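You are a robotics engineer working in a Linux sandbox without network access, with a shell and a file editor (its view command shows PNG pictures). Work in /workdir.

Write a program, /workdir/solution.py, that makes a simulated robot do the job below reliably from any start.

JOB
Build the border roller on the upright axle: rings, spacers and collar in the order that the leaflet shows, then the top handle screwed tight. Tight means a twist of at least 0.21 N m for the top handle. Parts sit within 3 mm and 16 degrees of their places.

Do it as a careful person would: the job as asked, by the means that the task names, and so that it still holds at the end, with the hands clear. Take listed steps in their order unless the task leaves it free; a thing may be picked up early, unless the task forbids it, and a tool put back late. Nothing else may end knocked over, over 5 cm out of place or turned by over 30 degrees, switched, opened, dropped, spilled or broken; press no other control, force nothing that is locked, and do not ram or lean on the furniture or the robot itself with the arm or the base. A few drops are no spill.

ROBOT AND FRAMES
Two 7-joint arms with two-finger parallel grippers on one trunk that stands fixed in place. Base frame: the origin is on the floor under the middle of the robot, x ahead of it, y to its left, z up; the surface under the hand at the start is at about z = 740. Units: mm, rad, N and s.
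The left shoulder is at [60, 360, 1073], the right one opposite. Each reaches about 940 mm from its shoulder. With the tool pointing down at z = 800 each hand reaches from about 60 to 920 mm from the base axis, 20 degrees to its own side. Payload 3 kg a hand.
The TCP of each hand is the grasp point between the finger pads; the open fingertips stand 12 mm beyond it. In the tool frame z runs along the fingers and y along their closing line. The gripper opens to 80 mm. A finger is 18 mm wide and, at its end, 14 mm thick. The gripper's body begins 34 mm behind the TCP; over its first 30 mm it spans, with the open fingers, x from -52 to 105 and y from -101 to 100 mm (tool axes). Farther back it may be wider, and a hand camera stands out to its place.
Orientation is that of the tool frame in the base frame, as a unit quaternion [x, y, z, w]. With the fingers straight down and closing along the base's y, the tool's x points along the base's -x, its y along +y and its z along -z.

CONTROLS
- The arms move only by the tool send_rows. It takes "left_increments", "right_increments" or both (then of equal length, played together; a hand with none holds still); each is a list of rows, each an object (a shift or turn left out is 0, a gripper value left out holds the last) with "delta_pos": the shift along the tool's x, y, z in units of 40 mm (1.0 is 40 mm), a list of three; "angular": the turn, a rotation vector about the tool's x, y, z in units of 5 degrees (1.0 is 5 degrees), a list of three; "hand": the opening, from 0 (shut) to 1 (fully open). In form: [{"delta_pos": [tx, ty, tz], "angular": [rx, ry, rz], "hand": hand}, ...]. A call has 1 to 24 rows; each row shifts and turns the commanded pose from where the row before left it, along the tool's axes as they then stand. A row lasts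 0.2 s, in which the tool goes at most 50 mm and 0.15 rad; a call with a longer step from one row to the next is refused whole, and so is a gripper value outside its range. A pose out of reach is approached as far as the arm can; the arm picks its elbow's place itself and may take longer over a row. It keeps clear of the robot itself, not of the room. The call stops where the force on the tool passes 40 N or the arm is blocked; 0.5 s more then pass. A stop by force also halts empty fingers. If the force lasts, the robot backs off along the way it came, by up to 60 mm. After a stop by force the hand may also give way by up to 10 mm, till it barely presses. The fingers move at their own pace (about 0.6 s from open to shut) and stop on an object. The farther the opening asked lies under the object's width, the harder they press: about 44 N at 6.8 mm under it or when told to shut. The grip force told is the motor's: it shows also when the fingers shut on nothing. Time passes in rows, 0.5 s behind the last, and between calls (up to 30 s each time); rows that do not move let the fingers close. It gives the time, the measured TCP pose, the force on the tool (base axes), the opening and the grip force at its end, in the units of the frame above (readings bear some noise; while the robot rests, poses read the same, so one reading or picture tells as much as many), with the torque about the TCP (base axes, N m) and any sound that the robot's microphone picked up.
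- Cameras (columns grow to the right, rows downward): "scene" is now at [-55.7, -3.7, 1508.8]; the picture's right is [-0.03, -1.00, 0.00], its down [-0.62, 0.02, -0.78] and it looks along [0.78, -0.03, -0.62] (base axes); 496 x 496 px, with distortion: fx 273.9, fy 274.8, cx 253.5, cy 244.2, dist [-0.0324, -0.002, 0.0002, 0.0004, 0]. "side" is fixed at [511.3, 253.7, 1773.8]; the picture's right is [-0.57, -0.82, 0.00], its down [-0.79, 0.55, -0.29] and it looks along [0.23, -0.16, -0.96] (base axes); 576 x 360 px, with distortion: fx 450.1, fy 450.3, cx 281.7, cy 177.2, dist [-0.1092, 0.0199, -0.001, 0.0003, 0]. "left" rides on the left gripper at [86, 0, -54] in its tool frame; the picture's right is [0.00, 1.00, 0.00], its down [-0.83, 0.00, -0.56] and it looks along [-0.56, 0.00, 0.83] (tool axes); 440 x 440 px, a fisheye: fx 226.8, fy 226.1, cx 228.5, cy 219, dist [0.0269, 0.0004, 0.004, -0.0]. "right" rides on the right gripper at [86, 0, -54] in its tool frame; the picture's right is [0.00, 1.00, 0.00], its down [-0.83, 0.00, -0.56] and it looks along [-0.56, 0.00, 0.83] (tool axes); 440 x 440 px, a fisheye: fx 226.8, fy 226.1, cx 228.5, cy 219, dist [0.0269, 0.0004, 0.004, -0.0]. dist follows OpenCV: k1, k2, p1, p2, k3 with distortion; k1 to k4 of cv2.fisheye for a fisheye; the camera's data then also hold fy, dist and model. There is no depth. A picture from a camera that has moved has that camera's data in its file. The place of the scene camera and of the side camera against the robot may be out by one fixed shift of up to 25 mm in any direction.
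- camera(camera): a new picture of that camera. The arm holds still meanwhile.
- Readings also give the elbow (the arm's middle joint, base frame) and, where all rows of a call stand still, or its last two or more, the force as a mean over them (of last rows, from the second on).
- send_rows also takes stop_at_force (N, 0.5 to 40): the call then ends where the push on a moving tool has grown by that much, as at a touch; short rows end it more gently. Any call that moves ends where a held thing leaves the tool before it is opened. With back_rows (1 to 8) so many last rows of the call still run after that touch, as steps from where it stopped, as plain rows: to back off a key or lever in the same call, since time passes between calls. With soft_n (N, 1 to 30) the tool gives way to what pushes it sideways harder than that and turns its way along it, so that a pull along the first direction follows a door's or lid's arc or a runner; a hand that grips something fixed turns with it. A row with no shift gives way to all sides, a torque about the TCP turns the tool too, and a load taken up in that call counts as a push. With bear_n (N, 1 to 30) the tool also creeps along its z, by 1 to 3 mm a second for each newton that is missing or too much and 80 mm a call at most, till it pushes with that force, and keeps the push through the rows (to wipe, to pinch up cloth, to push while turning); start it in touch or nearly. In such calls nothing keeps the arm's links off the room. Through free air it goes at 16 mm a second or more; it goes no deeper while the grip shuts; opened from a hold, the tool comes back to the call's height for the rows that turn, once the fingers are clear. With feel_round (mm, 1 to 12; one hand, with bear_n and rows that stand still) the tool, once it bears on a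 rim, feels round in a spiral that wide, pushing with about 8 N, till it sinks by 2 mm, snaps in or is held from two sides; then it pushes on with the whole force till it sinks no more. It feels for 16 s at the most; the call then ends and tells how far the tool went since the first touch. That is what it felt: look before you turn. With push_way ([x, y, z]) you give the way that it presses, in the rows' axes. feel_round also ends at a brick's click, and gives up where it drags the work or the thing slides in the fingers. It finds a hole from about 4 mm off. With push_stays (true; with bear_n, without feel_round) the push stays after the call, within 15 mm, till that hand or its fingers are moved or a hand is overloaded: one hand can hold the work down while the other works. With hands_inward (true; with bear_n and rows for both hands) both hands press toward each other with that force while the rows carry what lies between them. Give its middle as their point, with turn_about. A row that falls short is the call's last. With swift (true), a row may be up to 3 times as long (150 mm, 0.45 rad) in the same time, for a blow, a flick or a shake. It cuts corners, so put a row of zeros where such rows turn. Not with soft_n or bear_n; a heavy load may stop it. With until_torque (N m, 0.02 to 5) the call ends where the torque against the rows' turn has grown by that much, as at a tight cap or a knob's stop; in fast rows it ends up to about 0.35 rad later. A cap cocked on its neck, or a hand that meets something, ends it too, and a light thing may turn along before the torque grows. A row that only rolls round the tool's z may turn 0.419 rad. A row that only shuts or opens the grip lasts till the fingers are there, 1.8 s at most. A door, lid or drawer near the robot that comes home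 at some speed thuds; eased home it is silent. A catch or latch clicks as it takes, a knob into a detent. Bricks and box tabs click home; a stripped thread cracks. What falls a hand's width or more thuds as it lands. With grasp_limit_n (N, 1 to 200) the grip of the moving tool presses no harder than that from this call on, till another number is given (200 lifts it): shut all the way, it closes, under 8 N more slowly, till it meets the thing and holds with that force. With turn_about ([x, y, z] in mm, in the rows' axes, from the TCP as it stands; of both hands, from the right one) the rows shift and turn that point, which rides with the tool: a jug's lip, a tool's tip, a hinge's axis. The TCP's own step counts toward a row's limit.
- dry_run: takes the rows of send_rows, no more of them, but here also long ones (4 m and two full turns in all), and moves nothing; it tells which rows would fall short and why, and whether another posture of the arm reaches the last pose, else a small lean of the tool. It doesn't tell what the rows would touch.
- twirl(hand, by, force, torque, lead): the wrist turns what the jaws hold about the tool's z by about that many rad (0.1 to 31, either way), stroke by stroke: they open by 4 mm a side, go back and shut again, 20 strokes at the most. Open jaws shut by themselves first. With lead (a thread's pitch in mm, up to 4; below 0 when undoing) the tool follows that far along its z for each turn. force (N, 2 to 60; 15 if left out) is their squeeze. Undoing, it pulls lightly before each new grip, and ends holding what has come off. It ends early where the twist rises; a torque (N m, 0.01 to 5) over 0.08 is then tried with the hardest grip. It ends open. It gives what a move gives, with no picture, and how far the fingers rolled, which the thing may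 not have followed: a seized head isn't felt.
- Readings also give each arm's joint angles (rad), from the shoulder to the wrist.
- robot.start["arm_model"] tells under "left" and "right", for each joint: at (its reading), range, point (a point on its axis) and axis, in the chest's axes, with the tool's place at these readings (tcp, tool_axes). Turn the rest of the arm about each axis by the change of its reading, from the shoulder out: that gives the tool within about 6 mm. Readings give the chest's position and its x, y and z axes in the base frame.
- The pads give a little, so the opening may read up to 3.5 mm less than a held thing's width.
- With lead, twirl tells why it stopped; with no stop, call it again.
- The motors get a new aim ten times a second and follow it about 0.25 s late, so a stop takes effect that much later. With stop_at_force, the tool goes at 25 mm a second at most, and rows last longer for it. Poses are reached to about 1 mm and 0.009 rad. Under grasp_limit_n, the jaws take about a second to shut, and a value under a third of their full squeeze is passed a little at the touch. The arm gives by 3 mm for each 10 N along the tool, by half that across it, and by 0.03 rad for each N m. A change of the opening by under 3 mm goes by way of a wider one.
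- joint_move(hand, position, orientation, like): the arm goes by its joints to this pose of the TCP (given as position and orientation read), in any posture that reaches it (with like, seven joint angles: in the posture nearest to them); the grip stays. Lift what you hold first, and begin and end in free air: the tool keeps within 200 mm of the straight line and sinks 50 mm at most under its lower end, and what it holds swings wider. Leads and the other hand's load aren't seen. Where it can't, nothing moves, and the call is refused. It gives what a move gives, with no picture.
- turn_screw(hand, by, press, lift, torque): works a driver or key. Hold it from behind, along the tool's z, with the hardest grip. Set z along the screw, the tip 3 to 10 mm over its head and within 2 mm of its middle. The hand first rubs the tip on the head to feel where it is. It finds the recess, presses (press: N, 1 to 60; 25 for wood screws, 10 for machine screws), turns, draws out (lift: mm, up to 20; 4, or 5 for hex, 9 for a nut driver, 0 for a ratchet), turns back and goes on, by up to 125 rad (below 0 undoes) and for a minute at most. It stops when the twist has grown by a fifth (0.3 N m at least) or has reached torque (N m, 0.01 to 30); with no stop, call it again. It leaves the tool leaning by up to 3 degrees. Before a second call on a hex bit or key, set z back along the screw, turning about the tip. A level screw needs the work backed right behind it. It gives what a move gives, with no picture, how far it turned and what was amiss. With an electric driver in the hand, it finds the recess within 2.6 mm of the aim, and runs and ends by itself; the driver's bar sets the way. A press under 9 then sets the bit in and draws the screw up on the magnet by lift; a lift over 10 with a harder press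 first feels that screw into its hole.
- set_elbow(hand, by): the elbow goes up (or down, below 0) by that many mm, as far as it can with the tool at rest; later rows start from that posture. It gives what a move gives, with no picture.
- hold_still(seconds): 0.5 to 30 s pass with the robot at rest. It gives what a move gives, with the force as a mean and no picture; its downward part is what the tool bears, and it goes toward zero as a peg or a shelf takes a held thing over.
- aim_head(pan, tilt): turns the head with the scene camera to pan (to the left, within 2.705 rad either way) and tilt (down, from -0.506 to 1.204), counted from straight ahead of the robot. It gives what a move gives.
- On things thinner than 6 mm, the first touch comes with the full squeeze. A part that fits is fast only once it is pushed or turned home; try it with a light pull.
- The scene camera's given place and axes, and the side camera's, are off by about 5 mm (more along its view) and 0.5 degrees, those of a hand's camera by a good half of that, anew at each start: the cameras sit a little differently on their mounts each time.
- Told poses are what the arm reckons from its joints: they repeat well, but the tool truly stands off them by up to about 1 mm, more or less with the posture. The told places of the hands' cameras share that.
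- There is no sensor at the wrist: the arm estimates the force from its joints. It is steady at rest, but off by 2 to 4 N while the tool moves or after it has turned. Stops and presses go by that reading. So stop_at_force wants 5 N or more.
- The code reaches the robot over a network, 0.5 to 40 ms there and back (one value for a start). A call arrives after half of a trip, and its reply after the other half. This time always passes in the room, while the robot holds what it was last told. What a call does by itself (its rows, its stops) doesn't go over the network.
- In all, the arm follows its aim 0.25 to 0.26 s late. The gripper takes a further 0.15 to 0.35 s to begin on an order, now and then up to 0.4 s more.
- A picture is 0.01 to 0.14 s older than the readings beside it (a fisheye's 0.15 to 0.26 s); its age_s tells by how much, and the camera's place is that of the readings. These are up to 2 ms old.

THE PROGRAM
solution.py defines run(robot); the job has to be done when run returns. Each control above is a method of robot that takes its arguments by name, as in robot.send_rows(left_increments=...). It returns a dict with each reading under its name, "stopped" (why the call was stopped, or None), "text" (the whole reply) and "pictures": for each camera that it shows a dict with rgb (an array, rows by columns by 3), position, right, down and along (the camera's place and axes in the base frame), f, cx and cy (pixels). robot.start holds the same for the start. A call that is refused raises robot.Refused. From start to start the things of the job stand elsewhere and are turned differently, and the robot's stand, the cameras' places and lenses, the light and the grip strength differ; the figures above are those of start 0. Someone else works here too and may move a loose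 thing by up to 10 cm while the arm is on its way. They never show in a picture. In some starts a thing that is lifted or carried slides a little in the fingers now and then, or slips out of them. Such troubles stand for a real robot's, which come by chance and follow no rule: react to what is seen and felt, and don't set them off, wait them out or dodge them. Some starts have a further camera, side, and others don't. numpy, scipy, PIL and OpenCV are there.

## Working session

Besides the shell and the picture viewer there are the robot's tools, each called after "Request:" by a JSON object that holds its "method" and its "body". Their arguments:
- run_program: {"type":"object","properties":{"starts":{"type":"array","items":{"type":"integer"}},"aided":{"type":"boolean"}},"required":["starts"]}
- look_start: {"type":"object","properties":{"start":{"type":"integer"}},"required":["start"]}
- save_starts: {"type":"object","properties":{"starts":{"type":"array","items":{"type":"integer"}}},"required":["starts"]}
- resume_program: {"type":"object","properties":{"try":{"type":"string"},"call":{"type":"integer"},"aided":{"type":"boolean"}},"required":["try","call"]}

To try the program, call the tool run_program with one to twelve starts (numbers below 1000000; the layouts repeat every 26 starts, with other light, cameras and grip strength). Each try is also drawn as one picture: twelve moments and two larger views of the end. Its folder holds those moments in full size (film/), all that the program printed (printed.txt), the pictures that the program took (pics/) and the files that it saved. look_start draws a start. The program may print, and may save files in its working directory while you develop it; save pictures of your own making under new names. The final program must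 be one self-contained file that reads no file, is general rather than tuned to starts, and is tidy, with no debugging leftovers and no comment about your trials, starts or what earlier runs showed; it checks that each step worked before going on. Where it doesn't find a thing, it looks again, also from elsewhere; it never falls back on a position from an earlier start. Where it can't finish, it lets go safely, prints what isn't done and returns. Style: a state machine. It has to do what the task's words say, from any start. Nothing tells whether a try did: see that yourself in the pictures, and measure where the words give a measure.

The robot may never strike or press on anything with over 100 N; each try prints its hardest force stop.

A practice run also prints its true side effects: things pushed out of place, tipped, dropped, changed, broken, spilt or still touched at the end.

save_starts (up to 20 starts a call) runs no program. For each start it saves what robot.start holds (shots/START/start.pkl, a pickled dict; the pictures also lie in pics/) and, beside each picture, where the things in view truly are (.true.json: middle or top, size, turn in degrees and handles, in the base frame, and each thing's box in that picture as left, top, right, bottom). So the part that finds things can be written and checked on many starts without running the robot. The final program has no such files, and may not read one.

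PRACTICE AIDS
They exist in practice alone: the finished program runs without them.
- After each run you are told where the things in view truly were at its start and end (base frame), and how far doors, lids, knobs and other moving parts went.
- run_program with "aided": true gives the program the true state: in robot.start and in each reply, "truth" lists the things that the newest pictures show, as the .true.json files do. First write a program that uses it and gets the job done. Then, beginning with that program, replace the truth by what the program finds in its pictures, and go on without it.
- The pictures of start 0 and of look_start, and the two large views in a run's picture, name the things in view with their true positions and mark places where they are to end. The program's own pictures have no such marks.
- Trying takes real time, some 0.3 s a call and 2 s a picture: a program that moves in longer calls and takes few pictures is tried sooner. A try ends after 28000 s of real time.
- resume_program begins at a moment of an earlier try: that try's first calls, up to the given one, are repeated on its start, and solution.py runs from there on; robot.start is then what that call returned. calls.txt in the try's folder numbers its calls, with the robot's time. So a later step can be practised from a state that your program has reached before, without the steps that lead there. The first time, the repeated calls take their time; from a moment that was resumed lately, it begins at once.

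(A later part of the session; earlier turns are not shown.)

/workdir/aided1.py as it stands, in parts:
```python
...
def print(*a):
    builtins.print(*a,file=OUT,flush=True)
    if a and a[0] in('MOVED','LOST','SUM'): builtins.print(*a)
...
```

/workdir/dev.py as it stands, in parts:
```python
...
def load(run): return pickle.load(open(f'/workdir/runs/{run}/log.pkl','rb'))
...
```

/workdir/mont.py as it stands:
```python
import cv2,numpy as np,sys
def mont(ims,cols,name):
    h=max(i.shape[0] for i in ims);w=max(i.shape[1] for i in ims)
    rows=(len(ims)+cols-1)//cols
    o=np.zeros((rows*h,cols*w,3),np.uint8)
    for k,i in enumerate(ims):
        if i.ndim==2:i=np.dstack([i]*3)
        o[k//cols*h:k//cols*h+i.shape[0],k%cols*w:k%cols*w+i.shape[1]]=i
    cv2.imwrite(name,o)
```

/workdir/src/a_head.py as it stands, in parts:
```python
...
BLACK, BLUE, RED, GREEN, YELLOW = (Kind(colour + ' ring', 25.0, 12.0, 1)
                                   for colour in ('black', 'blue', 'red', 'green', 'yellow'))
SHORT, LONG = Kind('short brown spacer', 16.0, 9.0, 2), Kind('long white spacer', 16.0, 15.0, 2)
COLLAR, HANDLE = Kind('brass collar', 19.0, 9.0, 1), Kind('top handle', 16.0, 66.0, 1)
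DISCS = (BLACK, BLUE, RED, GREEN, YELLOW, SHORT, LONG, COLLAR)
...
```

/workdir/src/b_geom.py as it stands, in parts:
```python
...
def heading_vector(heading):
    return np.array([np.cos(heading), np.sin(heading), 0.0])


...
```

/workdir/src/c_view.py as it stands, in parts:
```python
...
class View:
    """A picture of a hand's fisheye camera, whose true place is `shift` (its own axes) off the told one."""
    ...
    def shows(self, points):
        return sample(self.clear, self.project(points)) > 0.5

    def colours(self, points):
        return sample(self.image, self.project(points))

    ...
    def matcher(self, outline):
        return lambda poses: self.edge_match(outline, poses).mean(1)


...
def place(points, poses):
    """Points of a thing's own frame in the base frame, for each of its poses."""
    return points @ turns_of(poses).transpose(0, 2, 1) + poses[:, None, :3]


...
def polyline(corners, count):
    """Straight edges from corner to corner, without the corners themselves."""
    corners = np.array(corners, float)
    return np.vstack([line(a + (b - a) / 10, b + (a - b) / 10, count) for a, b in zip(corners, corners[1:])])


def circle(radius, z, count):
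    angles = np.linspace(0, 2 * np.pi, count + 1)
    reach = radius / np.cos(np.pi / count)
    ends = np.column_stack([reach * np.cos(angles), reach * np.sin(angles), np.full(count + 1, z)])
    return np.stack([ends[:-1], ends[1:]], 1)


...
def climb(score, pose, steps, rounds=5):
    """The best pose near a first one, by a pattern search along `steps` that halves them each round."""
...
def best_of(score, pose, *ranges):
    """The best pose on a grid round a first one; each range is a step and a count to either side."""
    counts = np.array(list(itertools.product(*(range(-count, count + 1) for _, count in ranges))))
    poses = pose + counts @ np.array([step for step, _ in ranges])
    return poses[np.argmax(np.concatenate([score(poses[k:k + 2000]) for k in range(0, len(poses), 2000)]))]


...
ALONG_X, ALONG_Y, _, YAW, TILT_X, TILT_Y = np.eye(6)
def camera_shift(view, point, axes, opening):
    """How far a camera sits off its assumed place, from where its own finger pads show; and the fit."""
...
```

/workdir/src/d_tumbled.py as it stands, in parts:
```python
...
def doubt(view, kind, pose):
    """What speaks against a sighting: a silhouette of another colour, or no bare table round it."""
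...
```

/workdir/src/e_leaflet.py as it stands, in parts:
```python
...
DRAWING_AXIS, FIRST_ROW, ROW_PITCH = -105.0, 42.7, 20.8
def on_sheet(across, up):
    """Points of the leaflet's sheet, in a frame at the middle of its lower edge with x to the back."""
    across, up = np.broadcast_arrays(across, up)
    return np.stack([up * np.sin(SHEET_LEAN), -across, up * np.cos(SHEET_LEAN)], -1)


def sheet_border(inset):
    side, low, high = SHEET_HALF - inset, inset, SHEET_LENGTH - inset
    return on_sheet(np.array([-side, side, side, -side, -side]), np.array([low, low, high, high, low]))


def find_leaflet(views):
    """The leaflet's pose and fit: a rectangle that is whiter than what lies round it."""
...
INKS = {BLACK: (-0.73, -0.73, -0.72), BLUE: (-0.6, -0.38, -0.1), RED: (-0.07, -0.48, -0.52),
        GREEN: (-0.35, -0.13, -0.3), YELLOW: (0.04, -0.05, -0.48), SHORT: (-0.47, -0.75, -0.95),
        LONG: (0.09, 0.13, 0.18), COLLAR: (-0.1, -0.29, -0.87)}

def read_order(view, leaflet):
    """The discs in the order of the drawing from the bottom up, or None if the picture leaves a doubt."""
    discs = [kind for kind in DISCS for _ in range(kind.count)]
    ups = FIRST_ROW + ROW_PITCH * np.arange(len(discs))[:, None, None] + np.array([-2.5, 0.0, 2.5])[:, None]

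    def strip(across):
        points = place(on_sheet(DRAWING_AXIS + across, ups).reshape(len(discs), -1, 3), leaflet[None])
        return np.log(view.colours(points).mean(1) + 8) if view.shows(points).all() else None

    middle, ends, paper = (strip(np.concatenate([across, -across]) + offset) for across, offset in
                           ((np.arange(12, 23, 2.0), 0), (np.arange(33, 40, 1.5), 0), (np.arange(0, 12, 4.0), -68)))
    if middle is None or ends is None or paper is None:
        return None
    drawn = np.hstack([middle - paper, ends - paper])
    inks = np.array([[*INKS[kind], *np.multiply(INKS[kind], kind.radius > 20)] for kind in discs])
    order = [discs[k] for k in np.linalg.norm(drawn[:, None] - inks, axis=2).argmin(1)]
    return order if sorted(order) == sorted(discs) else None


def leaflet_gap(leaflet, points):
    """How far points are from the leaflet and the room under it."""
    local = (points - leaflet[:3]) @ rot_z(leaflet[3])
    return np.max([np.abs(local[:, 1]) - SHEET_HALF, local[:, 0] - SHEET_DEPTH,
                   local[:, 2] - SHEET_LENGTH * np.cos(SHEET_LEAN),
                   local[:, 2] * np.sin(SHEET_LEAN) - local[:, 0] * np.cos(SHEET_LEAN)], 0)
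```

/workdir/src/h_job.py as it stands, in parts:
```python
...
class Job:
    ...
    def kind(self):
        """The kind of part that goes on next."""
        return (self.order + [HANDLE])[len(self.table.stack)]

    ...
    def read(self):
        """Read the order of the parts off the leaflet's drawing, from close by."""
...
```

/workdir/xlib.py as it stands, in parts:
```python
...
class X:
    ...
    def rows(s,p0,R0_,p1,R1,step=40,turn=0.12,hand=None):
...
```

Request:
{"method": "run_program", "body": {"starts": [222,223,224,225,3101,4817,6032,7759,9140,12345,20511,31416], "aided": false}}

```text
start 222: the program ran to its end; ended at 616 s after 414 calls; force stops 0; side effects: none; picture: runs/028_start222/film.png
truly, at the start (base frame, mm): line pattern ring middle [818.0, 240.0, 746.0], turned -122.0 degrees; short spacer middle [728.0, -254.0, 744.0], turned -87.0 degrees; wave pattern ring middle [657.0, -161.0, 746.0], turned -67.0 degrees; long spacer middle [722.0, 333.0, 747.0], turned -40.0 degrees; dot pattern ring middle [835.0, -232.0, 746.0], turned -40.0 degrees; long spacer middle [773.0, -93.0, 747.0], turned -6.0 degrees; diamond pattern ring middle [628.0, 103.0, 746.0], turned 45.0 degrees; short spacer middle [769.0, 128.0, 744.0], turned 45.0 degrees; bar pattern ring middle [706.0, 219.0, 746.0], turned 74.0 degrees; brass collar middle [723.0, -343.0, 744.0], turned 78.0 degrees; top handle middle [871.0, -335.0, 773.0], turned 104.0 degrees; roller axle middle [777.0, 10.0, 845.0], turned -90.0 degrees
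truly, at the end (base frame, mm): line pattern ring middle [777.0, 10.0, 822.0], turned 146.0 degrees; short spacer middle [777.0, 10.0, 907.0], turned 25.0 degrees; wave pattern ring middle [777.0, 10.0, 843.0], turned 27.0 degrees; long spacer middle [777.0, 10.0, 883.0], turned -94.0 degrees; dot pattern ring middle [777.0, 10.0, 870.0], turned 27.0 degrees; long spacer middle [777.0, 10.0, 856.0], turned -33.0 degrees; diamond pattern ring middle [777.0, 10.0, 897.0], turned -34.0 degrees; short spacer middle [777.0, 10.0, 832.0], turned 27.0 degrees; bar pattern ring middle [777.0, 10.0, 918.0], turned -35.0 degrees; brass collar middle [777.0, 10.0, 928.0], turned 145.0 degrees; top handle middle [777.0, 10.0, 966.0], turned 158.0 degrees; short bar middle [747.0, -597.0, 756.0], turned 0.0 degrees; long bar middle [747.0, -649.0, 756.0], turned 0.0 degrees; bar rest middle [747.0, -675.0, 746.0], turned -90.0 degrees; border roller leaflet middle [1029.0, 224.0, 873.0], turned -81.0 degrees; short bar middle [747.0, -701.0, 756.0], turned 0.0 degrees
Done: the roller is built and its handle is tight.

start 223: the program ran to its end; ended at 665 s after 425 calls; force stops 0; side effects: none; picture: runs/028_start223/film.png
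truly, at the start (base frame, mm): line pattern ring middle [847.0, 271.0, 746.0], turned -102.0 degrees; short spacer middle [623.0, -149.0, 744.0], turned -95.0 degrees; wave pattern ring middle [699.0, -90.0, 746.0], turned -32.0 degrees; long spacer middle [841.0, 348.0, 747.0], turned -20.0 degrees; dot pattern ring middle [797.0, -222.0, 746.0], turned -35.0 degrees; long spacer middle [859.0, -65.0, 747.0], turned 2.0 degrees; diamond pattern ring middle [662.0, 115.0, 746.0], turned 36.0 degrees; short spacer middle [821.0, 113.0, 744.0], turned -9.0 degrees; bar pattern ring middle [750.0, 279.0, 746.0], turned 76.0 degrees; brass collar middle [639.0, -244.0, 744.0], turned 60.0 degrees; top handle middle [755.0, -364.0, 773.0], turned 75.0 degrees; roller axle middle [777.0, 10.0, 845.0], turned -90.0 degrees
truly, at the end (base frame, mm): line pattern ring middle [777.0, 10.0, 822.0], turned -154.0 degrees; short spacer middle [777.0, 10.0, 907.0], turned 26.0 degrees; wave pattern ring middle [777.0, 10.0, 843.0], turned -33.0 degrees; long spacer middle [777.0, 10.0, 883.0], turned -93.0 degrees; dot pattern ring middle [777.0, 10.0, 870.0], turned 27.0 degrees; long spacer middle [777.0, 10.0, 856.0], turned -33.0 degrees; diamond pattern ring middle [777.0, 10.0, 897.0], turned -34.0 degrees; short spacer middle [777.0, 10.0, 832.0], turned 26.0 degrees; bar pattern ring middle [777.0, 10.0, 918.0], turned 25.0 degrees; brass collar middle [777.0, 10.0, 928.0], turned 146.0 degrees; top handle middle [777.0, 10.0, 966.0], turned 150.0 degrees; short bar middle [747.0, -597.0, 756.0], turned 0.0 degrees; long bar middle [747.0, -649.0, 756.0], turned 0.0 degrees; bar rest middle [747.0, -675.0, 746.0], turned -90.0 degrees; short bar middle [747.0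, -701.0, 756.0], turned 0.0 degrees; border roller leaflet middle [1043.0, 190.0, 873.0], turned -80.0 degrees
Done: the roller is built and its handle is tight.

start 224: the program ran to its end; ended at 112 s after 92 calls; force stops 0; side effects: none; picture: runs/028_start224/film.png
truly, at the start (base frame, mm): line pattern ring middle [845.0, 307.0, 746.0], turned -85.0 degrees; short spacer middle [750.0, -257.0, 744.0], turned -72.0 degrees; wave pattern ring middle [676.0, -152.0, 746.0], turned -64.0 degrees; long spacer middle [702.0, 326.0, 747.0], turned -22.0 degrees; dot pattern ring middle [843.0, -234.0, 746.0], turned -41.0 degrees; long spacer middle [861.0, -83.0, 747.0], turned -28.0 degrees; diamond pattern ring middle [611.0, 111.0, 746.0], turned 11.0 degrees; short spacer middle [763.0, 204.0, 744.0], turned 63.0 degrees; bar pattern ring middle [638.0, 231.0, 746.0], turned 80.0 degrees; brass collar middle [599.0, -207.0, 744.0], turned 61.0 degrees; top handle middle [712.0, -324.0, 773.0], turned 80.0 degrees; roller axle middle [777.0, 10.0, 845.0], turned -90.0 degrees
truly, at the end (base frame, mm): line pattern ring middle [845.0, 307.0, 746.0], turned -85.0 degrees; short spacer middle [750.0, -257.0, 744.0], turned -72.0 degrees; wave pattern ring middle [676.0, -152.0, 746.0], turned -64.0 degrees; long spacer middle [702.0, 326.0, 747.0], turned -22.0 degrees; dot pattern ring middle [843.0, -234.0, 746.0], turned -41.0 degrees; long spacer middle [861.0, -83.0, 747.0], turned -28.0 degrees; diamond pattern ring middle [611.0, 111.0, 746.0], turned 11.0 degrees; short spacer middle [763.0, 204.0, 744.0], turned 63.0 degrees; bar pattern ring middle [638.0, 231.0, 746.0], turned 80.0 degrees; brass collar middle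 [599.0, -207.0, 744.0], turned 61.0 degrees; top handle middle [712.0, -324.0, 773.0], turned 80.0 degrees; short bar middle [747.0, -597.0, 756.0], turned 0.0 degrees; long bar middle [747.0, -649.0, 756.0], turned 0.0 degrees; bar rest middle [747.0, -675.0, 746.0], turned -90.0 degrees; short bar middle [747.0, -701.0, 756.0], turned 0.0 degrees; border roller leaflet middle [1069.0, 203.0, 873.0], turned -106.0 degrees
Not done, as the leaflet could not be read. Still to fit: black ring, blue ring, red ring, green ring, yellow ring, short brown spacer, long white spacer, brass collar, top handle.

start 225: the program ran to its end; ended at 622 s after 417 calls; force stops 0; side effects: none; picture: runs/028_start225/film.png
truly, at the start (base frame, mm): line pattern ring middle [817.0, 233.0, 746.0], turned -71.0 degrees; short spacer middle [791.0, -138.0, 744.0], turned -55.0 degrees; wave pattern ring middle [625.0, -147.0, 746.0], turned -74.0 degrees; long spacer middle [757.0, 397.0, 747.0], turned -53.0 degrees; dot pattern ring middle [810.0, -243.0, 746.0], turned -41.0 degrees; long spacer middle [703.0, -180.0, 747.0], turned -36.0 degrees; diamond pattern ring middle [686.0, 63.0, 746.0], turned -20.0 degrees; short spacer middle [810.0, 136.0, 744.0], turned 3.0 degrees; bar pattern ring middle [642.0, 214.0, 746.0], turned 72.0 degrees; brass collar middle [678.0, -339.0, 744.0], turned 95.0 degrees; top handle middle [819.0, -375.0, 773.0], turned 105.0 degrees; roller axle middle [777.0, 10.0, 845.0], turned -90.0 degrees
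truly, at the end (base frame, mm): line pattern ring middle [777.0, 10.0, 822.0], turned -94.0 degrees; short spacer middle [777.0, 10.0, 907.0], turned -94.0 degrees; wave pattern ring middle [777.0, 10.0, 843.0], turned -33.0 degrees; long spacer middle [777.0, 10.0, 856.0], turned -154.0 degrees; dot pattern ring middle [777.0, 10.0, 870.0], turned 26.0 degrees; long spacer middle [777.0, 10.0, 883.0], turned 26.0 degrees; diamond pattern ring middle [777.0, 10.0, 897.0], turned -35.0 degrees; short spacer middle [777.0, 10.0, 832.0], turned 27.0 degrees; bar pattern ring middle [777.0, 10.0, 918.0], turned -36.0 degrees; brass collar middle [777.0, 10.0, 928.0], turned -154.0 degrees; top handle middle [777.0, 10.0, 966.0], turned 166.0 degrees; short bar middle [747.0, -597.0, 756.0], turned 0.0 degrees; long bar middle [747.0, -649.0, 756.0], turned 0.0 degrees; border roller leaflet middle [979.0, 187.0, 873.0], turned -88.0 degrees; bar rest middle [747.0, -675.0, 746.0], turned -90.0 degrees; short bar middle [747.0, -701.0, 756.0], turned 0.0 degrees
Done: the roller is built and its handle is tight.

start 3101: the program ran to its end; ended at 640 s after 425 calls; force stops 0; side effects: none; picture: runs/028_start3101/film.png
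truly, at the start (base frame, mm): line pattern ring middle [797.0, 272.0, 746.0], turned -86.0 degrees; short spacer middle [816.0, -259.0, 744.0], turned -68.0 degrees; wave pattern ring middle [666.0, -60.0, 746.0], turned -58.0 degrees; long spacer middle [835.0, 362.0, 747.0], turned -44.0 degrees; dot pattern ring middle [702.0, -176.0, 746.0], turned -8.0 degrees; long spacer middle [747.0, -111.0, 747.0], turned -7.0 degrees; diamond pattern ring middle [626.0, 107.0, 746.0], turned -23.0 degrees; short spacer middle [706.0, 94.0, 744.0], turned 20.0 degrees; bar pattern ring middle [649.0, 275.0, 746.0], turned 47.0 degrees; brass collar middle [665.0, -375.0, 744.0], turned 77.0 degrees; top handle middle [906.0, -322.0, 773.0], turned 124.0 degrees
truly, at the end (base frame, mm): line pattern ring middle [777.0, 10.0, 822.0], turned -94.0 degrees; short spacer middle [777.0, 10.0, 907.0], turned -34.0 degrees; wave pattern ring middle [777.0, 10.0, 843.0], turned -93.0 degrees; long spacer middle [777.0, 10.0, 883.0], turned -95.0 degrees; dot pattern ring middle [777.0, 10.0, 870.0], turned 85.0 degrees; long spacer middle [777.0, 10.0, 856.0], turned -35.0 degrees; diamond pattern ring middle [777.0, 10.0, 897.0], turned -94.0 degrees; short spacer middle [777.0, 11.0, 832.0], turned 27.0 degrees; bar pattern ring middle [777.0, 10.0, 918.0], turned -34.0 degrees; brass collar middle [777.0, 10.0, 928.0], turned -154.0 degrees; top handle middle [777.0, 10.0, 966.0], turned 157.0 degrees; short bar middle [747.0, -597.0, 756.0], turned 0.0 degrees; long bar middle [747.0, -649.0, 756.0], turned 0.0 degrees; bar rest middle [747.0, -675.0, 746.0], turned -90.0 degrees; short bar middle [747.0, -701.0, 756.0], turned 0.0 degrees; border roller leaflet middle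 [1011.0, 157.0, 873.0], turned -99.0 degrees
Done: the roller is built and its handle is tight.

start 4817: the program ran to its end; ended at 632 s after 420 calls; force stops 0; side effects: none; picture: runs/028_start4817/film.png
truly, at the start (base frame, mm): line pattern ring middle [797.0, 272.0, 746.0], turned -86.0 degrees; short spacer middle [816.0, -259.0, 744.0], turned -68.0 degrees; wave pattern ring middle [666.0, -60.0, 746.0], turned -58.0 degrees; long spacer middle [835.0, 362.0, 747.0], turned -44.0 degrees; dot pattern ring middle [702.0, -176.0, 746.0], turned -8.0 degrees; long spacer middle [747.0, -111.0, 747.0], turned -7.0 degrees; diamond pattern ring middle [626.0, 107.0, 746.0], turned -23.0 degrees; short spacer middle [706.0, 94.0, 744.0], turned 20.0 degrees; bar pattern ring middle [649.0, 275.0, 746.0], turned 47.0 degrees; brass collar middle [665.0, -375.0, 744.0], turned 77.0 degrees; top handle middle [906.0, -322.0, 773.0], turned 124.0 degrees; roller axle middle [777.0, 10.0, 845.0], turned -90.0 degrees
truly, at the end (base frame, mm): line pattern ring middle [777.0, 11.0, 822.0], turned -153.0 degrees; short spacer middle [777.0, 10.0, 907.0], turned -34.0 degrees; wave pattern ring middle [777.0, 10.0, 843.0], turned -33.0 degrees; long spacer middle [777.0, 10.0, 883.0], turned -95.0 degrees; dot pattern ring middle [777.0, 10.0, 870.0], turned 87.0 degrees; long spacer middle [777.0, 10.0, 856.0], turned -34.0 degrees; diamond pattern ring middle [777.0, 10.0, 897.0], turned -94.0 degrees; short spacer middle [777.0, 10.0, 832.0], turned -33.0 degrees; bar pattern ring middle [777.0, 10.0, 918.0], turned -34.0 degrees; brass collar middle [777.0, 10.0, 928.0], turned -155.0 degrees; top handle middle [777.0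, 10.0, 966.0], turned 155.0 degrees; short bar middle [747.0, -597.0, 756.0], turned 0.0 degrees; long bar middle [747.0, -649.0, 756.0], turned 0.0 degrees; bar rest middle [747.0, -675.0, 746.0], turned -90.0 degrees; short bar middle [747.0, -701.0, 756.0], turned 0.0 degrees; border roller leaflet middle [1011.0, 157.0, 873.0], turned -99.0 degrees
Done: the roller is built and its handle is tight.

start 6032: the program ran to its end; ended at 696 s after 436 calls; force stops 0; side effects: none; picture: runs/028_start6032/film.png
truly, at the start (base frame, mm): line pattern ring middle [823.0, 273.0, 746.0], turned -66.0 degrees; short spacer middle [829.0, -298.0, 744.0], turned -77.0 degrees; wave pattern ring middle [722.0, -189.0, 746.0], turned -90.0 degrees; long spacer middle [659.0, 377.0, 747.0], turned -71.0 degrees; dot pattern ring middle [900.0, -145.0, 746.0], turned -9.0 degrees; long spacer middle [794.0, -131.0, 747.0], turned -43.0 degrees; diamond pattern ring middle [656.0, 135.0, 746.0], turned 40.0 degrees; short spacer middle [849.0, 66.0, 744.0], turned 54.0 degrees; bar pattern ring middle [706.0, 228.0, 746.0], turned 20.0 degrees; brass collar middle [611.0, -358.0, 744.0], turned 76.0 degrees; top handle middle [800.0, -351.0, 773.0], turned 101.0 degrees; roller axle middle [777.0, 10.0, 845.0], turned -90.0 degrees
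truly, at the end (base frame, mm): line pattern ring middle [777.0, 10.0, 822.0], turned -153.0 degrees; short spacer middle [777.0, 10.0, 907.0], turned 26.0 degrees; wave pattern ring middle [777.0, 10.0, 843.0], turned -33.0 degrees; long spacer middle [777.0, 10.0, 883.0], turned 86.0 degrees; dot pattern ring middle [777.0, 10.0, 870.0], turned -34.0 degrees; long spacer middle [777.0, 10.0, 856.0], turned -33.0 degrees; diamond pattern ring middle [777.0, 10.0, 897.0], turned -34.0 degrees; short spacer middle [777.0, 10.0, 832.0], turned 87.0 degrees; bar pattern ring middle [777.0, 10.0, 918.0], turned -94.0 degrees; brass collar middle [777.0, 10.0, 928.0], turned -155.0 degrees; top handle middle [777.0, 10.0, 966.0], turned 150.0 degrees; short bar middle [747.0, -597.0, 756.0], turned 0.0 degrees; long bar middle [747.0, -649.0, 756.0], turned 0.0 degrees; bar rest middle [747.0, -675.0, 746.0], turned -90.0 degrees; short bar middle [747.0, -701.0, 756.0], turned 0.0 degrees; roller axle middle [777.0, 10.0, 845.0], turned -93.0 degrees
The long white spacer has slipped from the fingers; fetching it again.
Done: the roller is built and its handle is tight.

start 7759: the program ran to its end; ended at 642 s after 424 calls; force stops 0; side effects: none; picture: runs/028_start7759/film.png
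truly, at the start (base frame, mm): line pattern ring middle [850.0, 290.0, 746.0], turned -102.0 degrees; short spacer middle [778.0, -123.0, 744.0], turned -91.0 degrees; wave pattern ring middle [662.0, -50.0, 746.0], turned -71.0 degrees; long spacer middle [674.0, 277.0, 747.0], turned -67.0 degrees; dot pattern ring middle [804.0, -218.0, 746.0], turned -55.0 degrees; long spacer middle [697.0, -167.0, 747.0], turned -27.0 degrees; diamond pattern ring middle [656.0, 170.0, 746.0], turned 35.0 degrees; short spacer middle [881.0, 149.0, 744.0], turned 38.0 degrees; bar pattern ring middle [756.0, 256.0, 746.0], turned 29.0 degrees; brass collar middle [611.0, -344.0, 744.0], turned 26.0 degrees; top handle middle [811.0, -342.0, 773.0], turned 65.0 degrees; roller axle middle [777.0, 10.0, 845.0], turned -90.0 degrees
truly, at the end (base frame, mm): line pattern ring middle [777.0, 10.0, 822.0], turned -153.0 degrees; short spacer middle [777.0, 10.0, 832.0], turned -93.0 degrees; wave pattern ring middle [777.0, 10.0, 843.0], turned -34.0 degrees; long spacer middle [777.0, 10.0, 856.0], turned -93.0 degrees; dot pattern ring middle [777.0, 10.0, 870.0], turned 27.0 degrees; long spacer middle [777.0, 10.0, 883.0], turned 26.0 degrees; diamond pattern ring middle [777.0, 10.0, 897.0], turned -33.0 degrees; short spacer middle [777.0, 10.0, 907.0], turned 26.0 degrees; bar pattern ring middle [777.0, 10.0, 918.0], turned -94.0 degrees; brass collar middle [777.0, 10.0, 928.0], turned 146.0 degrees; top handle middle [777.0, 10.0, 966.0], turned 103.0 degrees; short bar middle [747.0, -597.0, 756.0], turned 0.0 degrees; long bar middle [747.0, -649.0, 756.0], turned 0.0 degrees; bar rest middle [747.0, -675.0, 746.0], turned -90.0 degrees; short bar middle [747.0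, -701.0, 756.0], turned 0.0 degrees; border roller leaflet middle [1038.0, 203.0, 873.0], turned -96.0 degrees
Done: the roller is built and its handle is tight.

start 9140: the program ran to its end; ended at 613 s after 414 calls; force stops 0; side effects: none; picture: runs/028_start9140/film.png
truly, at the start (base frame, mm): line pattern ring middle [818.0, 240.0, 746.0], turned -122.0 degrees; short spacer middle [728.0, -253.0, 744.0], turned -87.0 degrees; wave pattern ring middle [657.0, -161.0, 746.0], turned -67.0 degrees; long spacer middle [722.0, 334.0, 747.0], turned -40.0 degrees; dot pattern ring middle [835.0, -232.0, 746.0], turned -40.0 degrees; long spacer middle [773.0, -93.0, 747.0], turned -6.0 degrees; diamond pattern ring middle [628.0, 103.0, 746.0], turned 45.0 degrees; short spacer middle [769.0, 128.0, 744.0], turned 45.0 degrees; bar pattern ring middle [706.0, 220.0, 746.0], turned 74.0 degrees; brass collar middle [723.0, -343.0, 744.0], turned 78.0 degrees; top handle middle [871.0, -335.0, 773.0], turned 104.0 degrees; roller axle middle [777.0, 10.0, 845.0], turned -90.0 degrees
truly, at the end (base frame, mm): line pattern ring middle [777.0, 10.0, 822.0], turned 147.0 degrees; short spacer middle [777.0, 10.0, 907.0], turned 25.0 degrees; wave pattern ring middle [777.0, 10.0, 843.0], turned 27.0 degrees; long spacer middle [777.0, 11.0, 883.0], turned -94.0 degrees; dot pattern ring middle [777.0, 11.0, 870.0], turned 27.0 degrees; long spacer middle [777.0, 10.0, 856.0], turned -33.0 degrees; diamond pattern ring middle [777.0, 10.0, 897.0], turned -34.0 degrees; short spacer middle [777.0, 10.0, 832.0], turned 27.0 degrees; bar pattern ring middle [777.0, 10.0, 918.0], turned -36.0 degrees; brass collar middle [777.0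, 10.0, 928.0], turned 145.0 degrees; top handle middle [777.0, 10.0, 966.0], turned 151.0 degrees; short bar middle [747.0, -597.0, 756.0], turned 0.0 degrees; long bar middle [747.0, -649.0, 756.0], turned 0.0 degrees; bar rest middle [747.0, -675.0, 746.0], turned -90.0 degrees; border roller leaflet middle [1029.0, 225.0, 873.0], turned -81.0 degrees; short bar middle [747.0, -701.0, 756.0], turned 0.0 degrees
Done: the roller is built and its handle is tight.

start 12345: the program ran to its end; ended at 623 s after 418 calls; force stops 0; side effects: none; picture: runs/028_start12345/film.png
truly, at the start (base frame, mm): line pattern ring middle [801.0, 232.0, 746.0], turned -93.0 degrees; short spacer middle [813.0, -158.0, 744.0], turned -73.0 degrees; wave pattern ring middle [644.0, -103.0, 746.0], turned -28.0 degrees; long spacer middle [860.0, 352.0, 747.0], turned -64.0 degrees; dot pattern ring middle [809.0, -240.0, 746.0], turned 6.0 degrees; long spacer middle [752.0, -147.0, 747.0], turned -1.0 degrees; diamond pattern ring middle [647.0, 68.0, 746.0], turned 26.0 degrees; short spacer middle [720.0, 93.0, 744.0], turned 46.0 degrees; bar pattern ring middle [615.0, 246.0, 746.0], turned 69.0 degrees; brass collar middle [608.0, -316.0, 744.0], turned 94.0 degrees; top handle middle [820.0, -384.0, 773.0], turned 101.0 degrees; roller axle middle [777.0, 10.0, 845.0], turned -90.0 degrees
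truly, at the end (base frame, mm): line pattern ring middle [777.0, 10.0, 822.0], turned -153.0 degrees; short spacer middle [777.0, 10.0, 907.0], turned -93.0 degrees; wave pattern ring middle [777.0, 10.0, 843.0], turned 26.0 degrees; long spacer middle [777.0, 10.0, 883.0], turned -94.0 degrees; dot pattern ring middle [777.0, 10.0, 870.0], turned 84.0 degrees; long spacer middle [777.0, 10.0, 856.0], turned 26.0 degrees; diamond pattern ring middle [777.0, 10.0, 897.0], turned -34.0 degrees; short spacer middle [777.0, 10.0, 832.0], turned 26.0 degrees; bar pattern ring middle [777.0, 10.0, 918.0], turned -35.0 degrees; brass collar middle [777.0, 10.0, 928.0], turned -153.0 degrees; top handle middle [777.0, 10.0, 966.0], turned 149.0 degrees; short bar middle [747.0, -597.0, 756.0], turned 0.0 degrees; long bar middle [747.0, -649.0, 756.0], turned 0.0 degrees; bar rest middle [747.0, -675.0, 746.0], turned -90.0 degrees; short bar middle [747.0, -701.0, 756.0], turned 0.0 degrees; border roller leaflet middle [1085.0, 232.0, 873.0], turned -77.0 degrees
Done: the roller is built and its handle is tight.

start 20511: the program ran to its end; ended at 667 s after 417 calls; force stops 0; side effects: none; picture: runs/028_start20511/film.png
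truly, at the start (base frame, mm): line pattern ring middle [820.0, 237.0, 746.0], turned -105.0 degrees; short spacer middle [841.0, -207.0, 744.0], turned -74.0 degrees; wave pattern ring middle [692.0, -66.0, 746.0], turned -27.0 degrees; long spacer middle [695.0, 380.0, 747.0], turned -55.0 degrees; dot pattern ring middle [747.0, -151.0, 746.0], turned -37.0 degrees; long spacer middle [841.0, -102.0, 747.0], turned 26.0 degrees; diamond pattern ring middle [656.0, 123.0, 746.0], turned -8.0 degrees; short spacer middle [829.0, 161.0, 744.0], turned 14.0 degrees; bar pattern ring middle [731.0, 249.0, 746.0], turned 33.0 degrees; brass collar middle [589.0, -333.0, 744.0], turned 63.0 degrees; top handle middle [904.0, -266.0, 773.0], turned 53.0 degrees; roller axle middle [777.0, 10.0, 845.0], turned -90.0 degrees
truly, at the end (base frame, mm): line pattern ring middle [777.0, 10.0, 822.0], turned -153.0 degrees; short spacer middle [777.0, 11.0, 907.0], turned -34.0 degrees; wave pattern ring middle [777.0, 10.0, 843.0], turned -33.0 degrees; long spacer middle [777.0, 11.0, 883.0], turned 146.0 degrees; dot pattern ring middle [777.0, 10.0, 870.0], turned -33.0 degrees; long spacer middle [777.0, 10.0, 856.0], turned -33.0 degrees; diamond pattern ring middle [777.0, 10.0, 897.0], turned -93.0 degrees; short spacer middle [777.0, 10.0, 832.0], turned 27.0 degrees; bar pattern ring middle [777.0, 11.0, 918.0], turned -94.0 degrees; brass collar middle [777.0, 11.0, 928.0], turned 145.0 degrees; top handle middle [777.0, 10.0, 966.0], turned 92.0 degrees; short bar middle [747.0, -597.0, 756.0], turned 0.0 degrees; long bar middle [747.0, -649.0, 756.0], turned 0.0 degrees; bar rest middle [747.0, -675.0, 746.0], turned -90.0 degrees; border roller leaflet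 middle [996.0, 172.0, 873.0], turned -99.0 degrees; short bar middle [747.0, -701.0, 756.0], turned 0.0 degrees
Done: the roller is built and its handle is tight.

start 31416: the program ran to its end; ended at 614 s after 413 calls; force stops 0; side effects: none; picture: runs/028_start31416/film.png
truly, at the start (base frame, mm): line pattern ring middle [822.0, 270.0, 746.0], turned -76.0 degrees; short spacer middle [698.0, -267.0, 744.0], turned -101.0 degrees; wave pattern ring middle [719.0, -133.0, 746.0], turned -24.0 degrees; long spacer middle [892.0, 364.0, 747.0], turned -4.0 degrees; dot pattern ring middle [796.0, -232.0, 746.0], turned 10.0 degrees; long spacer middle [882.0, -90.0, 747.0], turned -9.0 degrees; diamond pattern ring middle [736.0, 173.0, 746.0], turned 49.0 degrees; short spacer middle [860.0, 173.0, 744.0], turned 19.0 degrees; bar pattern ring middle [736.0, 262.0, 746.0], turned 62.0 degrees; brass collar middle [704.0, -388.0, 744.0], turned 60.0 degrees; top handle middle [807.0, -318.0, 773.0], turned 124.0 degrees; roller axle middle [777.0, 10.0, 845.0], turned -90.0 degrees
truly, at the end (base frame, mm): line pattern ring middle [777.0, 10.0, 822.0], turned -153.0 degrees; short spacer middle [777.0, 10.0, 907.0], turned 26.0 degrees; wave pattern ring middle [777.0, 10.0, 843.0], turned -33.0 degrees; long spacer middle [777.0, 10.0, 883.0], turned -34.0 degrees; dot pattern ring middle [777.0, 10.0, 870.0], turned 26.0 degrees; long spacer middle [777.0, 10.0, 856.0], turned -33.0 degrees; diamond pattern ring middle [777.0, 10.0, 897.0], turned 26.0 degrees; short spacer middle [777.0, 10.0, 832.0], turned 27.0 degrees; bar pattern ring middle [777.0, 11.0, 918.0], turned -34.0 degrees; brass collar middle [777.0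, 10.0, 928.0], turned 85.0 degrees; top handle middle [777.0, 10.0, 966.0], turned 156.0 degrees; short bar middle [747.0, -597.0, 756.0], turned 0.0 degrees; long bar middle [747.0, -649.0, 756.0], turned 0.0 degrees; bar rest middle [747.0, -675.0, 746.0], turned -90.0 degrees; border roller leaflet middle [1036.0, 213.0, 873.0], turned -93.0 degrees; short bar middle [747.0, -701.0, 756.0], turned 0.0 degrees
Done: the roller is built and its handle is tight.
```

```bash
cd /workdir; ls runs/028_start224/pics | head -70 | tr '\n' ' '; cat runs/028_start224/pics/$(ls runs/028_start224/pics | grep json | tail -1); cat dev.py
```

```text
000_left.json 000_left.png 000_right.json 000_right.png 000_scene.json 000_scene.png 000_side.json 000_side.png 005_left.json 005_left.png 008_left.json 008_left.png 012_left.json 012_left.png 018_right.json 018_right.png 022_right.json 022_right.png 025_right.json 025_right.png 030_left.json 030_left.png 034_left.json 034_left.png 037_left.json 037_left.png 041_left.json 041_left.png 044_left.json 044_left.png 047_left.json 047_left.png 051_left.json 051_left.png 054_left.json 054_left.png 058_left.json 058_left.png 061_left.json 061_left.png 065_left.json 065_left.png 068_left.json 068_left.png 072_left.json 072_left.png 075_left.json 075_left.png 079_left.json 079_left.png 084_right.json 084_right.png 087_right.json 087_right.png 091_right.json 091_right.png 094_right.json 094_right.png 098_right.json 098_right.png 101_right.json 101_right.png 105_right.json 105_right.png {"position": [871.4, -421.9, 1119.2], "right": [-0.0886, -0.9961, 0.0016], "down": [-0.9781, 0.0867, -0.189], "along": [0.1882, -0.0183, -0.982], "f": 226.8, "cx": 228.5, "cy": 219.0, "fy": 226.1, "dist": [0.0269, 0.0004, 0.004, -0.0], "model": "fisheye", "age_s":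 0.206}import pickle,glob,time,sys
import numpy as np
np.set_printoptions(precision=2,suppress=True,linewidth=200)
for f in sorted(glob.glob('/workdir/src/[a-g]_*.py')): exec(compile(open(f).read(),f,'exec'))
from mont import mont
NAMES={'line':BLACK,'wave':BLUE,'dot p':RED,'diamond':GREEN,'bar p':YELLOW,'short sp':SHORT,'long sp':LONG,'collar':COLLAR,'top handle':HANDLE}
def kind_of(t):
    for k,v in NAMES.items():
        if k in t['name'] and 'leaf' not in t['name']: return v
def hand_of(side,reading):
    return np.array(reading[side+'_position']),Rotation.from_quat(reading[side+'_orientation']).as_matrix(),reading[side+'_gripper_width']
_SH={}
def shift_of(run,side):
    if (run,side) not in _SH:
        L=[l for l in load(run) if l[1]==side][:4]
        _SH[run,side]=np.median([camera_shift(View(l[2],np.zeros(3),*hand_of(side,l[3])),*hand_of(side,l[3]))[0] for l in L],0)
    return _SH[run,side]
def view_of(run,l):
    return View(l[2],shift_of(run,l[1]),*hand_of(l[1],l[3]))
def true_pose(t):
    k=kind_of(t); z=t['centre'][2]+k.height/2
    if abs(t['foot_top_z'][0]-740)<1.1: z=740+k.height
    return pose_at(t['centre'][0],t['centre'][1],z,np.radians(t['yaw']))
RUNS=['008_start1','009_start0','009_start24','009_start4','010_start2','010_start9']
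import functools
@functools.lru_cache(3)
def load(run): return pickle.load(open(f'/workdir/runs/{run}/log.pkl','rb'))
def draw(view,outline,pose,half=40,zoom=4,im=None):
    c=view.project(pose[:3]); M=np.array([[zoom,0,(half-c[0])*zoom],[0,zoom,(half-c[1])*zoom]])
    im=cv2.warpAffine(view.picture['rgb'][...,::-1].copy(),M,(2*half*zoom,2*half*zoom),flags=cv2.INTER_CUBIC)
    for p in view.project(place(outline.mean(1),pose[None])[0]):
        q=M@[*p,1]; cv2.circle(im,(int(round(q[0]*4)),int(round(q[1]*4))),4,(255,255,0),-1,cv2.LINE_AA,2)
    return im
SURV=[f'013_start{k}' for k in (3,5,6,7,8,10,11,12)]
def true_fits(v,truth,maxtan=1.2):
    out=[]
    for t in truth:
        k=kind_of(t)
        if k in (None,HANDLE) or t['centre'][2]>760 or t['tilt']>3: continue
        p=true_pose(t); d=p[:3]-v.eye
        if np.hypot(*d[:2])>maxtan*-d[2] or not v.shows(place(circle(k.radius,0,12)[:,0],p[None])).all(): continue
        q,s=fit_disc(v,k,p,8)
        out.append(dict(kind=k,true=p,fit=q,score=s,px=v.project(q[:3]),dist=np.linalg.norm(d)))
    return out
def hold_of(l):
    h=Hold.__new__(Hold); h.__dict__.update(l[5][3]); h.kind=[k for k in (*DISCS,HANDLE) if k.name==h.kind][0]; return h
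def stance_of(l):
    p,R,w=hand_of(l[1],l[3]); return stance_at(p,np.arctan2(R[0,1],-R[1,1]),np.arctan2(R[2,0],-R[2,2]))
```

```bash
cd /workdir && cat > rd.py <<'E'
"""Views of a run without log.pkl: hand pose from the camera's place (open fingers only)."""
from dev import *
import json
from PIL import Image
def views_of(run,count=None):
    out=[]; shifts={'left':[],'right':[]}
    for f in [f for f in sorted(glob.glob(f'/workdir/runs/{run}/pics/*.json')) if 'true' not in f and '/000_' not in f][:count]:
        P=json.load(open(f)); P['rgb']=np.array(Image.open(f[:-4]+'png').convert('RGB')); side=f.split('_')[-1][:-5]
        C=np.array([P['right'],P['down'],P['along']]).T; T=np.array([[0,1,0],[-.829,0,-.559],[-.559,0,.829]]).T
        R=C@T.T; hand=(np.array(P['position'])-R@[86,0,-54],R,80.0)
        if len(shifts[side])<7:
            s,fit=camera_shift(View(P,np.zeros(3),*hand),*hand)
            if fit>.55: shifts[side].append(s)
        v=View(P,np.median(shifts[side] or [np.zeros(3)],0),*hand); v.side=side; v.name=f.split('/')[-1][:3]; v.hand=hand; out.append(v)
    return out
def rectified(v,leaf,scale=1.5):
    a,u=np.meshgrid(np.arange(-225,225,1/scale),np.arange(318,-15,-1/scale))
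    return v.colours(place(on_sheet(a,u).reshape(-1,3),leaf[None])[0].reshape(*a.shape,3)).astype(np.uint8)[...,::-1].copy()
E
cat > t41.py <<'E'
from rd import *
V=views_of('028_start224',9)
leaf,fit=find_leaflet(V[:6]); print(leaf,np.degrees(leaf[3]),fit, 'true', np.array([1069,203])-96*heading_vector(np.radians(-16))[:2])
ims=[cv2.resize(V[k].picture['rgb'][...,::-1],(500,500)) for k in (1,6)]
r=rectified(V[6],leaf); 
for k in range(10): cv2.circle(r,(int((225+DRAWING_AXIS+17)*1.5),int((318-FIRST_ROW-ROW_PITCH*k)*1.5)),2,(255,0,255),-1)
cv2.imwrite('v/a.png',np.hstack([*ims,r[:500]]))
E
python t41.py
```

```text
[975.   229.   740.    -0.27   0.     0.  ] -15.2406773504799 0.6045360600128291 true [976.72 229.46]
```

View /workdir/v/a.png

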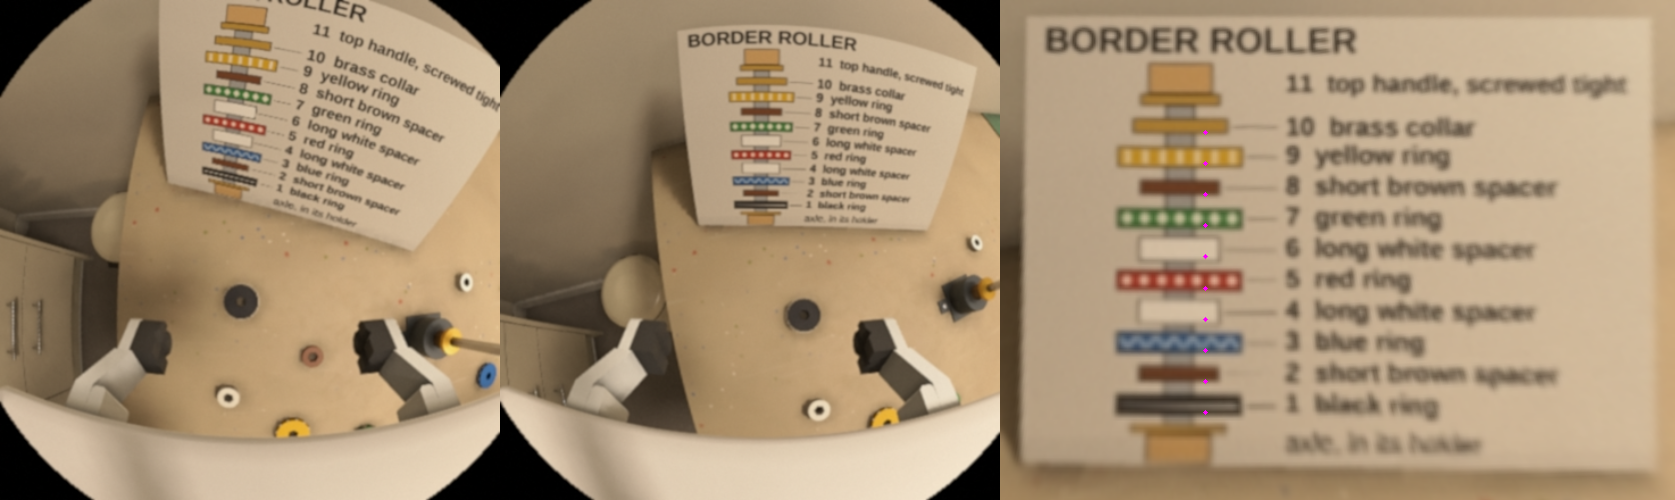

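```bash
cd /workdir && cat > t42.py <<'E'
from rd import *
V=views_of('028_start224')
for v in V[:12]+V[-4:]:
    s,fit=camera_shift(View(v.picture,np.zeros(3),*v.hand),*v.hand); print(v.name,v.side,s,round(fit,2))
leaf,fit=find_leaflet(V[:6]); print(leaf,fit)
outline=polyline(sheet_border(0),20)
for v in V[:8]:
    pieces=outline[v.shows(place(outline.mean(1),leaf[None])[0])]
    if len(pieces)<20: continue
    m=v.matcher(pieces); p,f=climb(m,best_of(m,leaf,(1.5*ALONG_X,6),(1.5*ALONG_Y,6),(.008*YAW,5)),[ALONG_X,ALONG_Y,.005*YAW],2)
    print(v.name,len(pieces),p[:2],np.degrees(p[3]).round(1),round(f,2),round(m(leaf[None])[0],2), read_order(v,p) is not None)
E
python t42.py; grep -l . shots/16/pics/*.true.json | head -1 | xargs python -c "
import json,sys
j=json.load(open(sys.argv[1])); print([t for t in j if 'leaf' in t['name']])"
```

```text
005 left [-1.2   0.3   0.38] 0.86
008 left [-1.2   0.35  0.37] 0.85
012 left [-1.2   0.3   0.37] 0.82
018 right [-1.15 -1.7  -0.63] 0.82
022 right [-1.2 -1.6 -0.5] 0.91
025 right [-1.25 -1.6  -0.5 ] 0.79
030 left [-1.2   0.25  0.25] 0.77
034 left [-1.2   0.3   0.25] 0.67
037 left [-1.2   0.2   0.25] 0.67
041 left [-1.2   0.45  0.38] 0.75
044 left [-1.25  0.45  0.25] 0.73
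047 left [-1.25  0.4   0.25] 0.73
094 right [-1.15 -1.8  -0.63] 0.71
098 right [-1.25 -1.6  -0.5 ] 0.86
101 right [-1.15 -1.85 -0.62] 0.73
105 right [-1.2 -1.7 -0.5] 0.78
[975.   229.   740.    -0.27   0.     0.  ] 0.6045360600128291
005 43 [973. 232.] -16.0 0.69 0.59 False
008 61 [979.5 230. ] -16.0 0.67 0.53 True
012 45 [980. 228.] -15.4 0.73 0.52 False
018 27 [974. 227.] -15.7 0.85 0.83 False
022 35 [972. 222.] -16.0 0.78 0.67 False
025 37 [975.5 229. ] -15.7 0.65 0.64 False
030 80 [981.5 231. ] -16.6 0.66 0.51 True
034 57 [981. 231.] -16.8 0.71 0.6 TrueTraceback (most recent call last):
  File "<string>", line 3, in <module>
    j=json.load(open(sys.argv[1])); print([t for t in j if 'leaf' in t['name']])
                                                                     ~^^^^^^^^
TypeError: string indices must be integers, not 'str'
```

```bash
cd /workdir && python - <<'E'
p='/workdir/src/e_leaflet.py'; s=open(p).read()
a=s.index('def read_order'); b=s.index('def leaflet_gap')
s=s[:a]+'''def read_order(view, leaflet):
    """The discs in the order of the drawing from the bottom up, or None if the picture leaves a doubt.

    Each row is sampled in its middle and at its ends, which only a ring's bar covers. The rows are
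    shifted about on the sheet until their colours fit best.
    """
    discs = [kind for kind in DISCS for _ in range(kind.count)]
    inks = np.array([[*INKS[kind], *np.multiply(INKS[kind], kind.radius > 20)] for kind in discs])
    ups = FIRST_ROW + ROW_PITCH * np.arange(len(discs))[:, None, None] + np.array([-2.5, 0.0, 2.5])[:, None]
    middle, ends = (np.concatenate([half, -half]) for half in (np.arange(12, 23, 2.0), np.arange(33, 40, 1.5)))

    def strip(across, lift):
        points = place(on_sheet(DRAWING_AXIS + across, ups + lift).reshape(len(discs), -1, 3), leaflet[None])
        return np.log(view.colours(points).mean(1) + 8) + (0 if view.shows(points).all() else np.inf)

    paper, readings = strip(np.arange(-76, -59, 4.0), 0), []
    if not np.isfinite(paper).all():
        return None
    for aside, lift in itertools.product(np.arange(-8, 9, 2.0), np.arange(-9, 10, 1.0)):
        drawn = np.hstack([strip(middle + aside, lift) - paper, strip(ends + aside, lift) - paper])
        gaps = np.linalg.norm(drawn[:, None] - inks, axis=2)
        readings.append((gaps.min(1).mean(), [discs[k] for k in gaps.argmin(1)]))
    order = min(readings, key=lambda reading: reading[0])[1]
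    return order if sorted(order) == sorted(discs) else None


'''+s[b:]
open(p,'w').write(s)
E
cat > t43.py <<'E'
from rd import *
import collections,os
ORDER=[BLACK,SHORT,BLUE,LONG,RED,LONG,GREEN,SHORT,YELLOW,COLLAR]
src=open('src/e_leaflet.py').read(); src=src[src.index('def read_order'):src.index('def leaflet_gap')]
src=src.replace("[discs[k] for k in gaps.argmin(1)]))","[discs[k] for k in gaps.argmin(1)],aside,lift,gaps))").replace("    order = min(readings, key=lambda reading: reading[0])[1]","    best=min(readings,key=lambda r:r[0]); order=best[1]; LAST[:]=best")
LAST=[]; exec(src)
discs=[k for k in DISCS for _ in range(k.count)]
runs=[os.path.basename(d) for d in sorted(glob.glob('runs/02[24678]_start*'))]
cache='/tmp/readviews.pkl'
if not os.path.exists(cache):
    C={}
    for r in runs:
        V=views_of(r,7); C[r]=(V,find_leaflet(V[:6])[0])
    pickle.dump(C,open(cache,'wb'))
C=pickle.load(open(cache,'rb')); far=collections.Counter(); rows=[]
for r,(V,leaf) in C.items():
    for k,v in enumerate(V):
        o=read_order(v,leaf); res='none' if o is None else 'ok' if o==ORDER else 'WRONG'
        if k<6: far[k,res]+=1; continue
        g=LAST[4]; own=np.array([g[i,discs.index(ORDER[i])] for i in range(10)]); other=np.array([min(g[i,j] for j in range(10) if discs[j]!=ORDER[i]) for i in range(10)])
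        rows.append((round(float((other-own).min()),2),r[4:],res,round(float(LAST[0]),2),round(float(own.max()),2),int(LAST[2]),int(LAST[3]),ORDER[np.argmin(other-own)].name[:5]))
print(sorted(far.items())); print(collections.Counter(r[2] for r in rows),len(rows))
for r in sorted(rows)[:8]: print(r)
print('aside',collections.Counter(r[5] for r in rows),'lift',sorted(collections.Counter(r[6] for r in rows).items()),'cost max',max(r[3] for r in rows))
E
time python t43.py
```

```text
bash:  8019 Killed                     python t43.py

real	2m26.398s
user	1m46.791s
sys	0m21.307s
```

```bash
cd /workdir && rm -f /tmp/readviews.pkl && python - <<'E'
s=open('t43.py').read()
a=s.index("cache='/tmp"); b=s.index("    for k,v in enumerate(V)")
s=s[:a]+'''cache='/tmp/leaves.pkl'; C=pickle.load(open(cache,'rb')) if os.path.exists(cache) else {}
far=collections.Counter(); rows=[]
for r in runs:
    V=views_of(r,7)
    if r not in C: C[r]=find_leaflet(V[:6])[0]; pickle.dump(C,open(cache,'wb'))
    leaf=C[r]
'''+s[b:]
open('t43.py','w').write(s)
E
time python t43.py
```

```text
[((0, 'none'), 49), ((0, 'ok'), 5), ((1, 'ok'), 54), ((2, 'none'), 51), ((2, 'ok'), 3), ((3, 'none'), 54), ((4, 'none'), 54), ((5, 'none'), 54)]
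Counter({'ok': 52, 'none': 2}) 54
(0.09, 'start4817', 'ok', 0.12, 0.5, -2, -2, 'black')
(0.1, 'start216', 'ok', 0.11, 0.33, 2, 2, 'short')
(0.15, 'start217', 'ok', 0.11, 0.29, 4, 0, 'short')
(0.2, 'start108', 'ok', 0.12, 0.47, -2, 0, 'black')
(0.22, 'start105', 'ok', 0.12, 0.44, -4, 0, 'black')
(0.24, 'start112', 'ok', 0.14, 0.24, -2, 2, 'short')
(0.26, 'start20511', 'ok', 0.12, 0.22, 2, 3, 'brass')
(0.26, 'start207', 'ok', 0.12, 0.42, -4, -1, 'black')
aside Counter({2: 14, -4: 14, -2: 13, 4: 9, 0: 2, -6: 2}) lift [(-3, 1), (-2, 4), (-1, 4), (0, 9), (1, 6), (2, 20), (3, 8), (4, 2)] cost max 0.17
real	2m13.767s
user	2m7.926s
sys	0m3.874s
```

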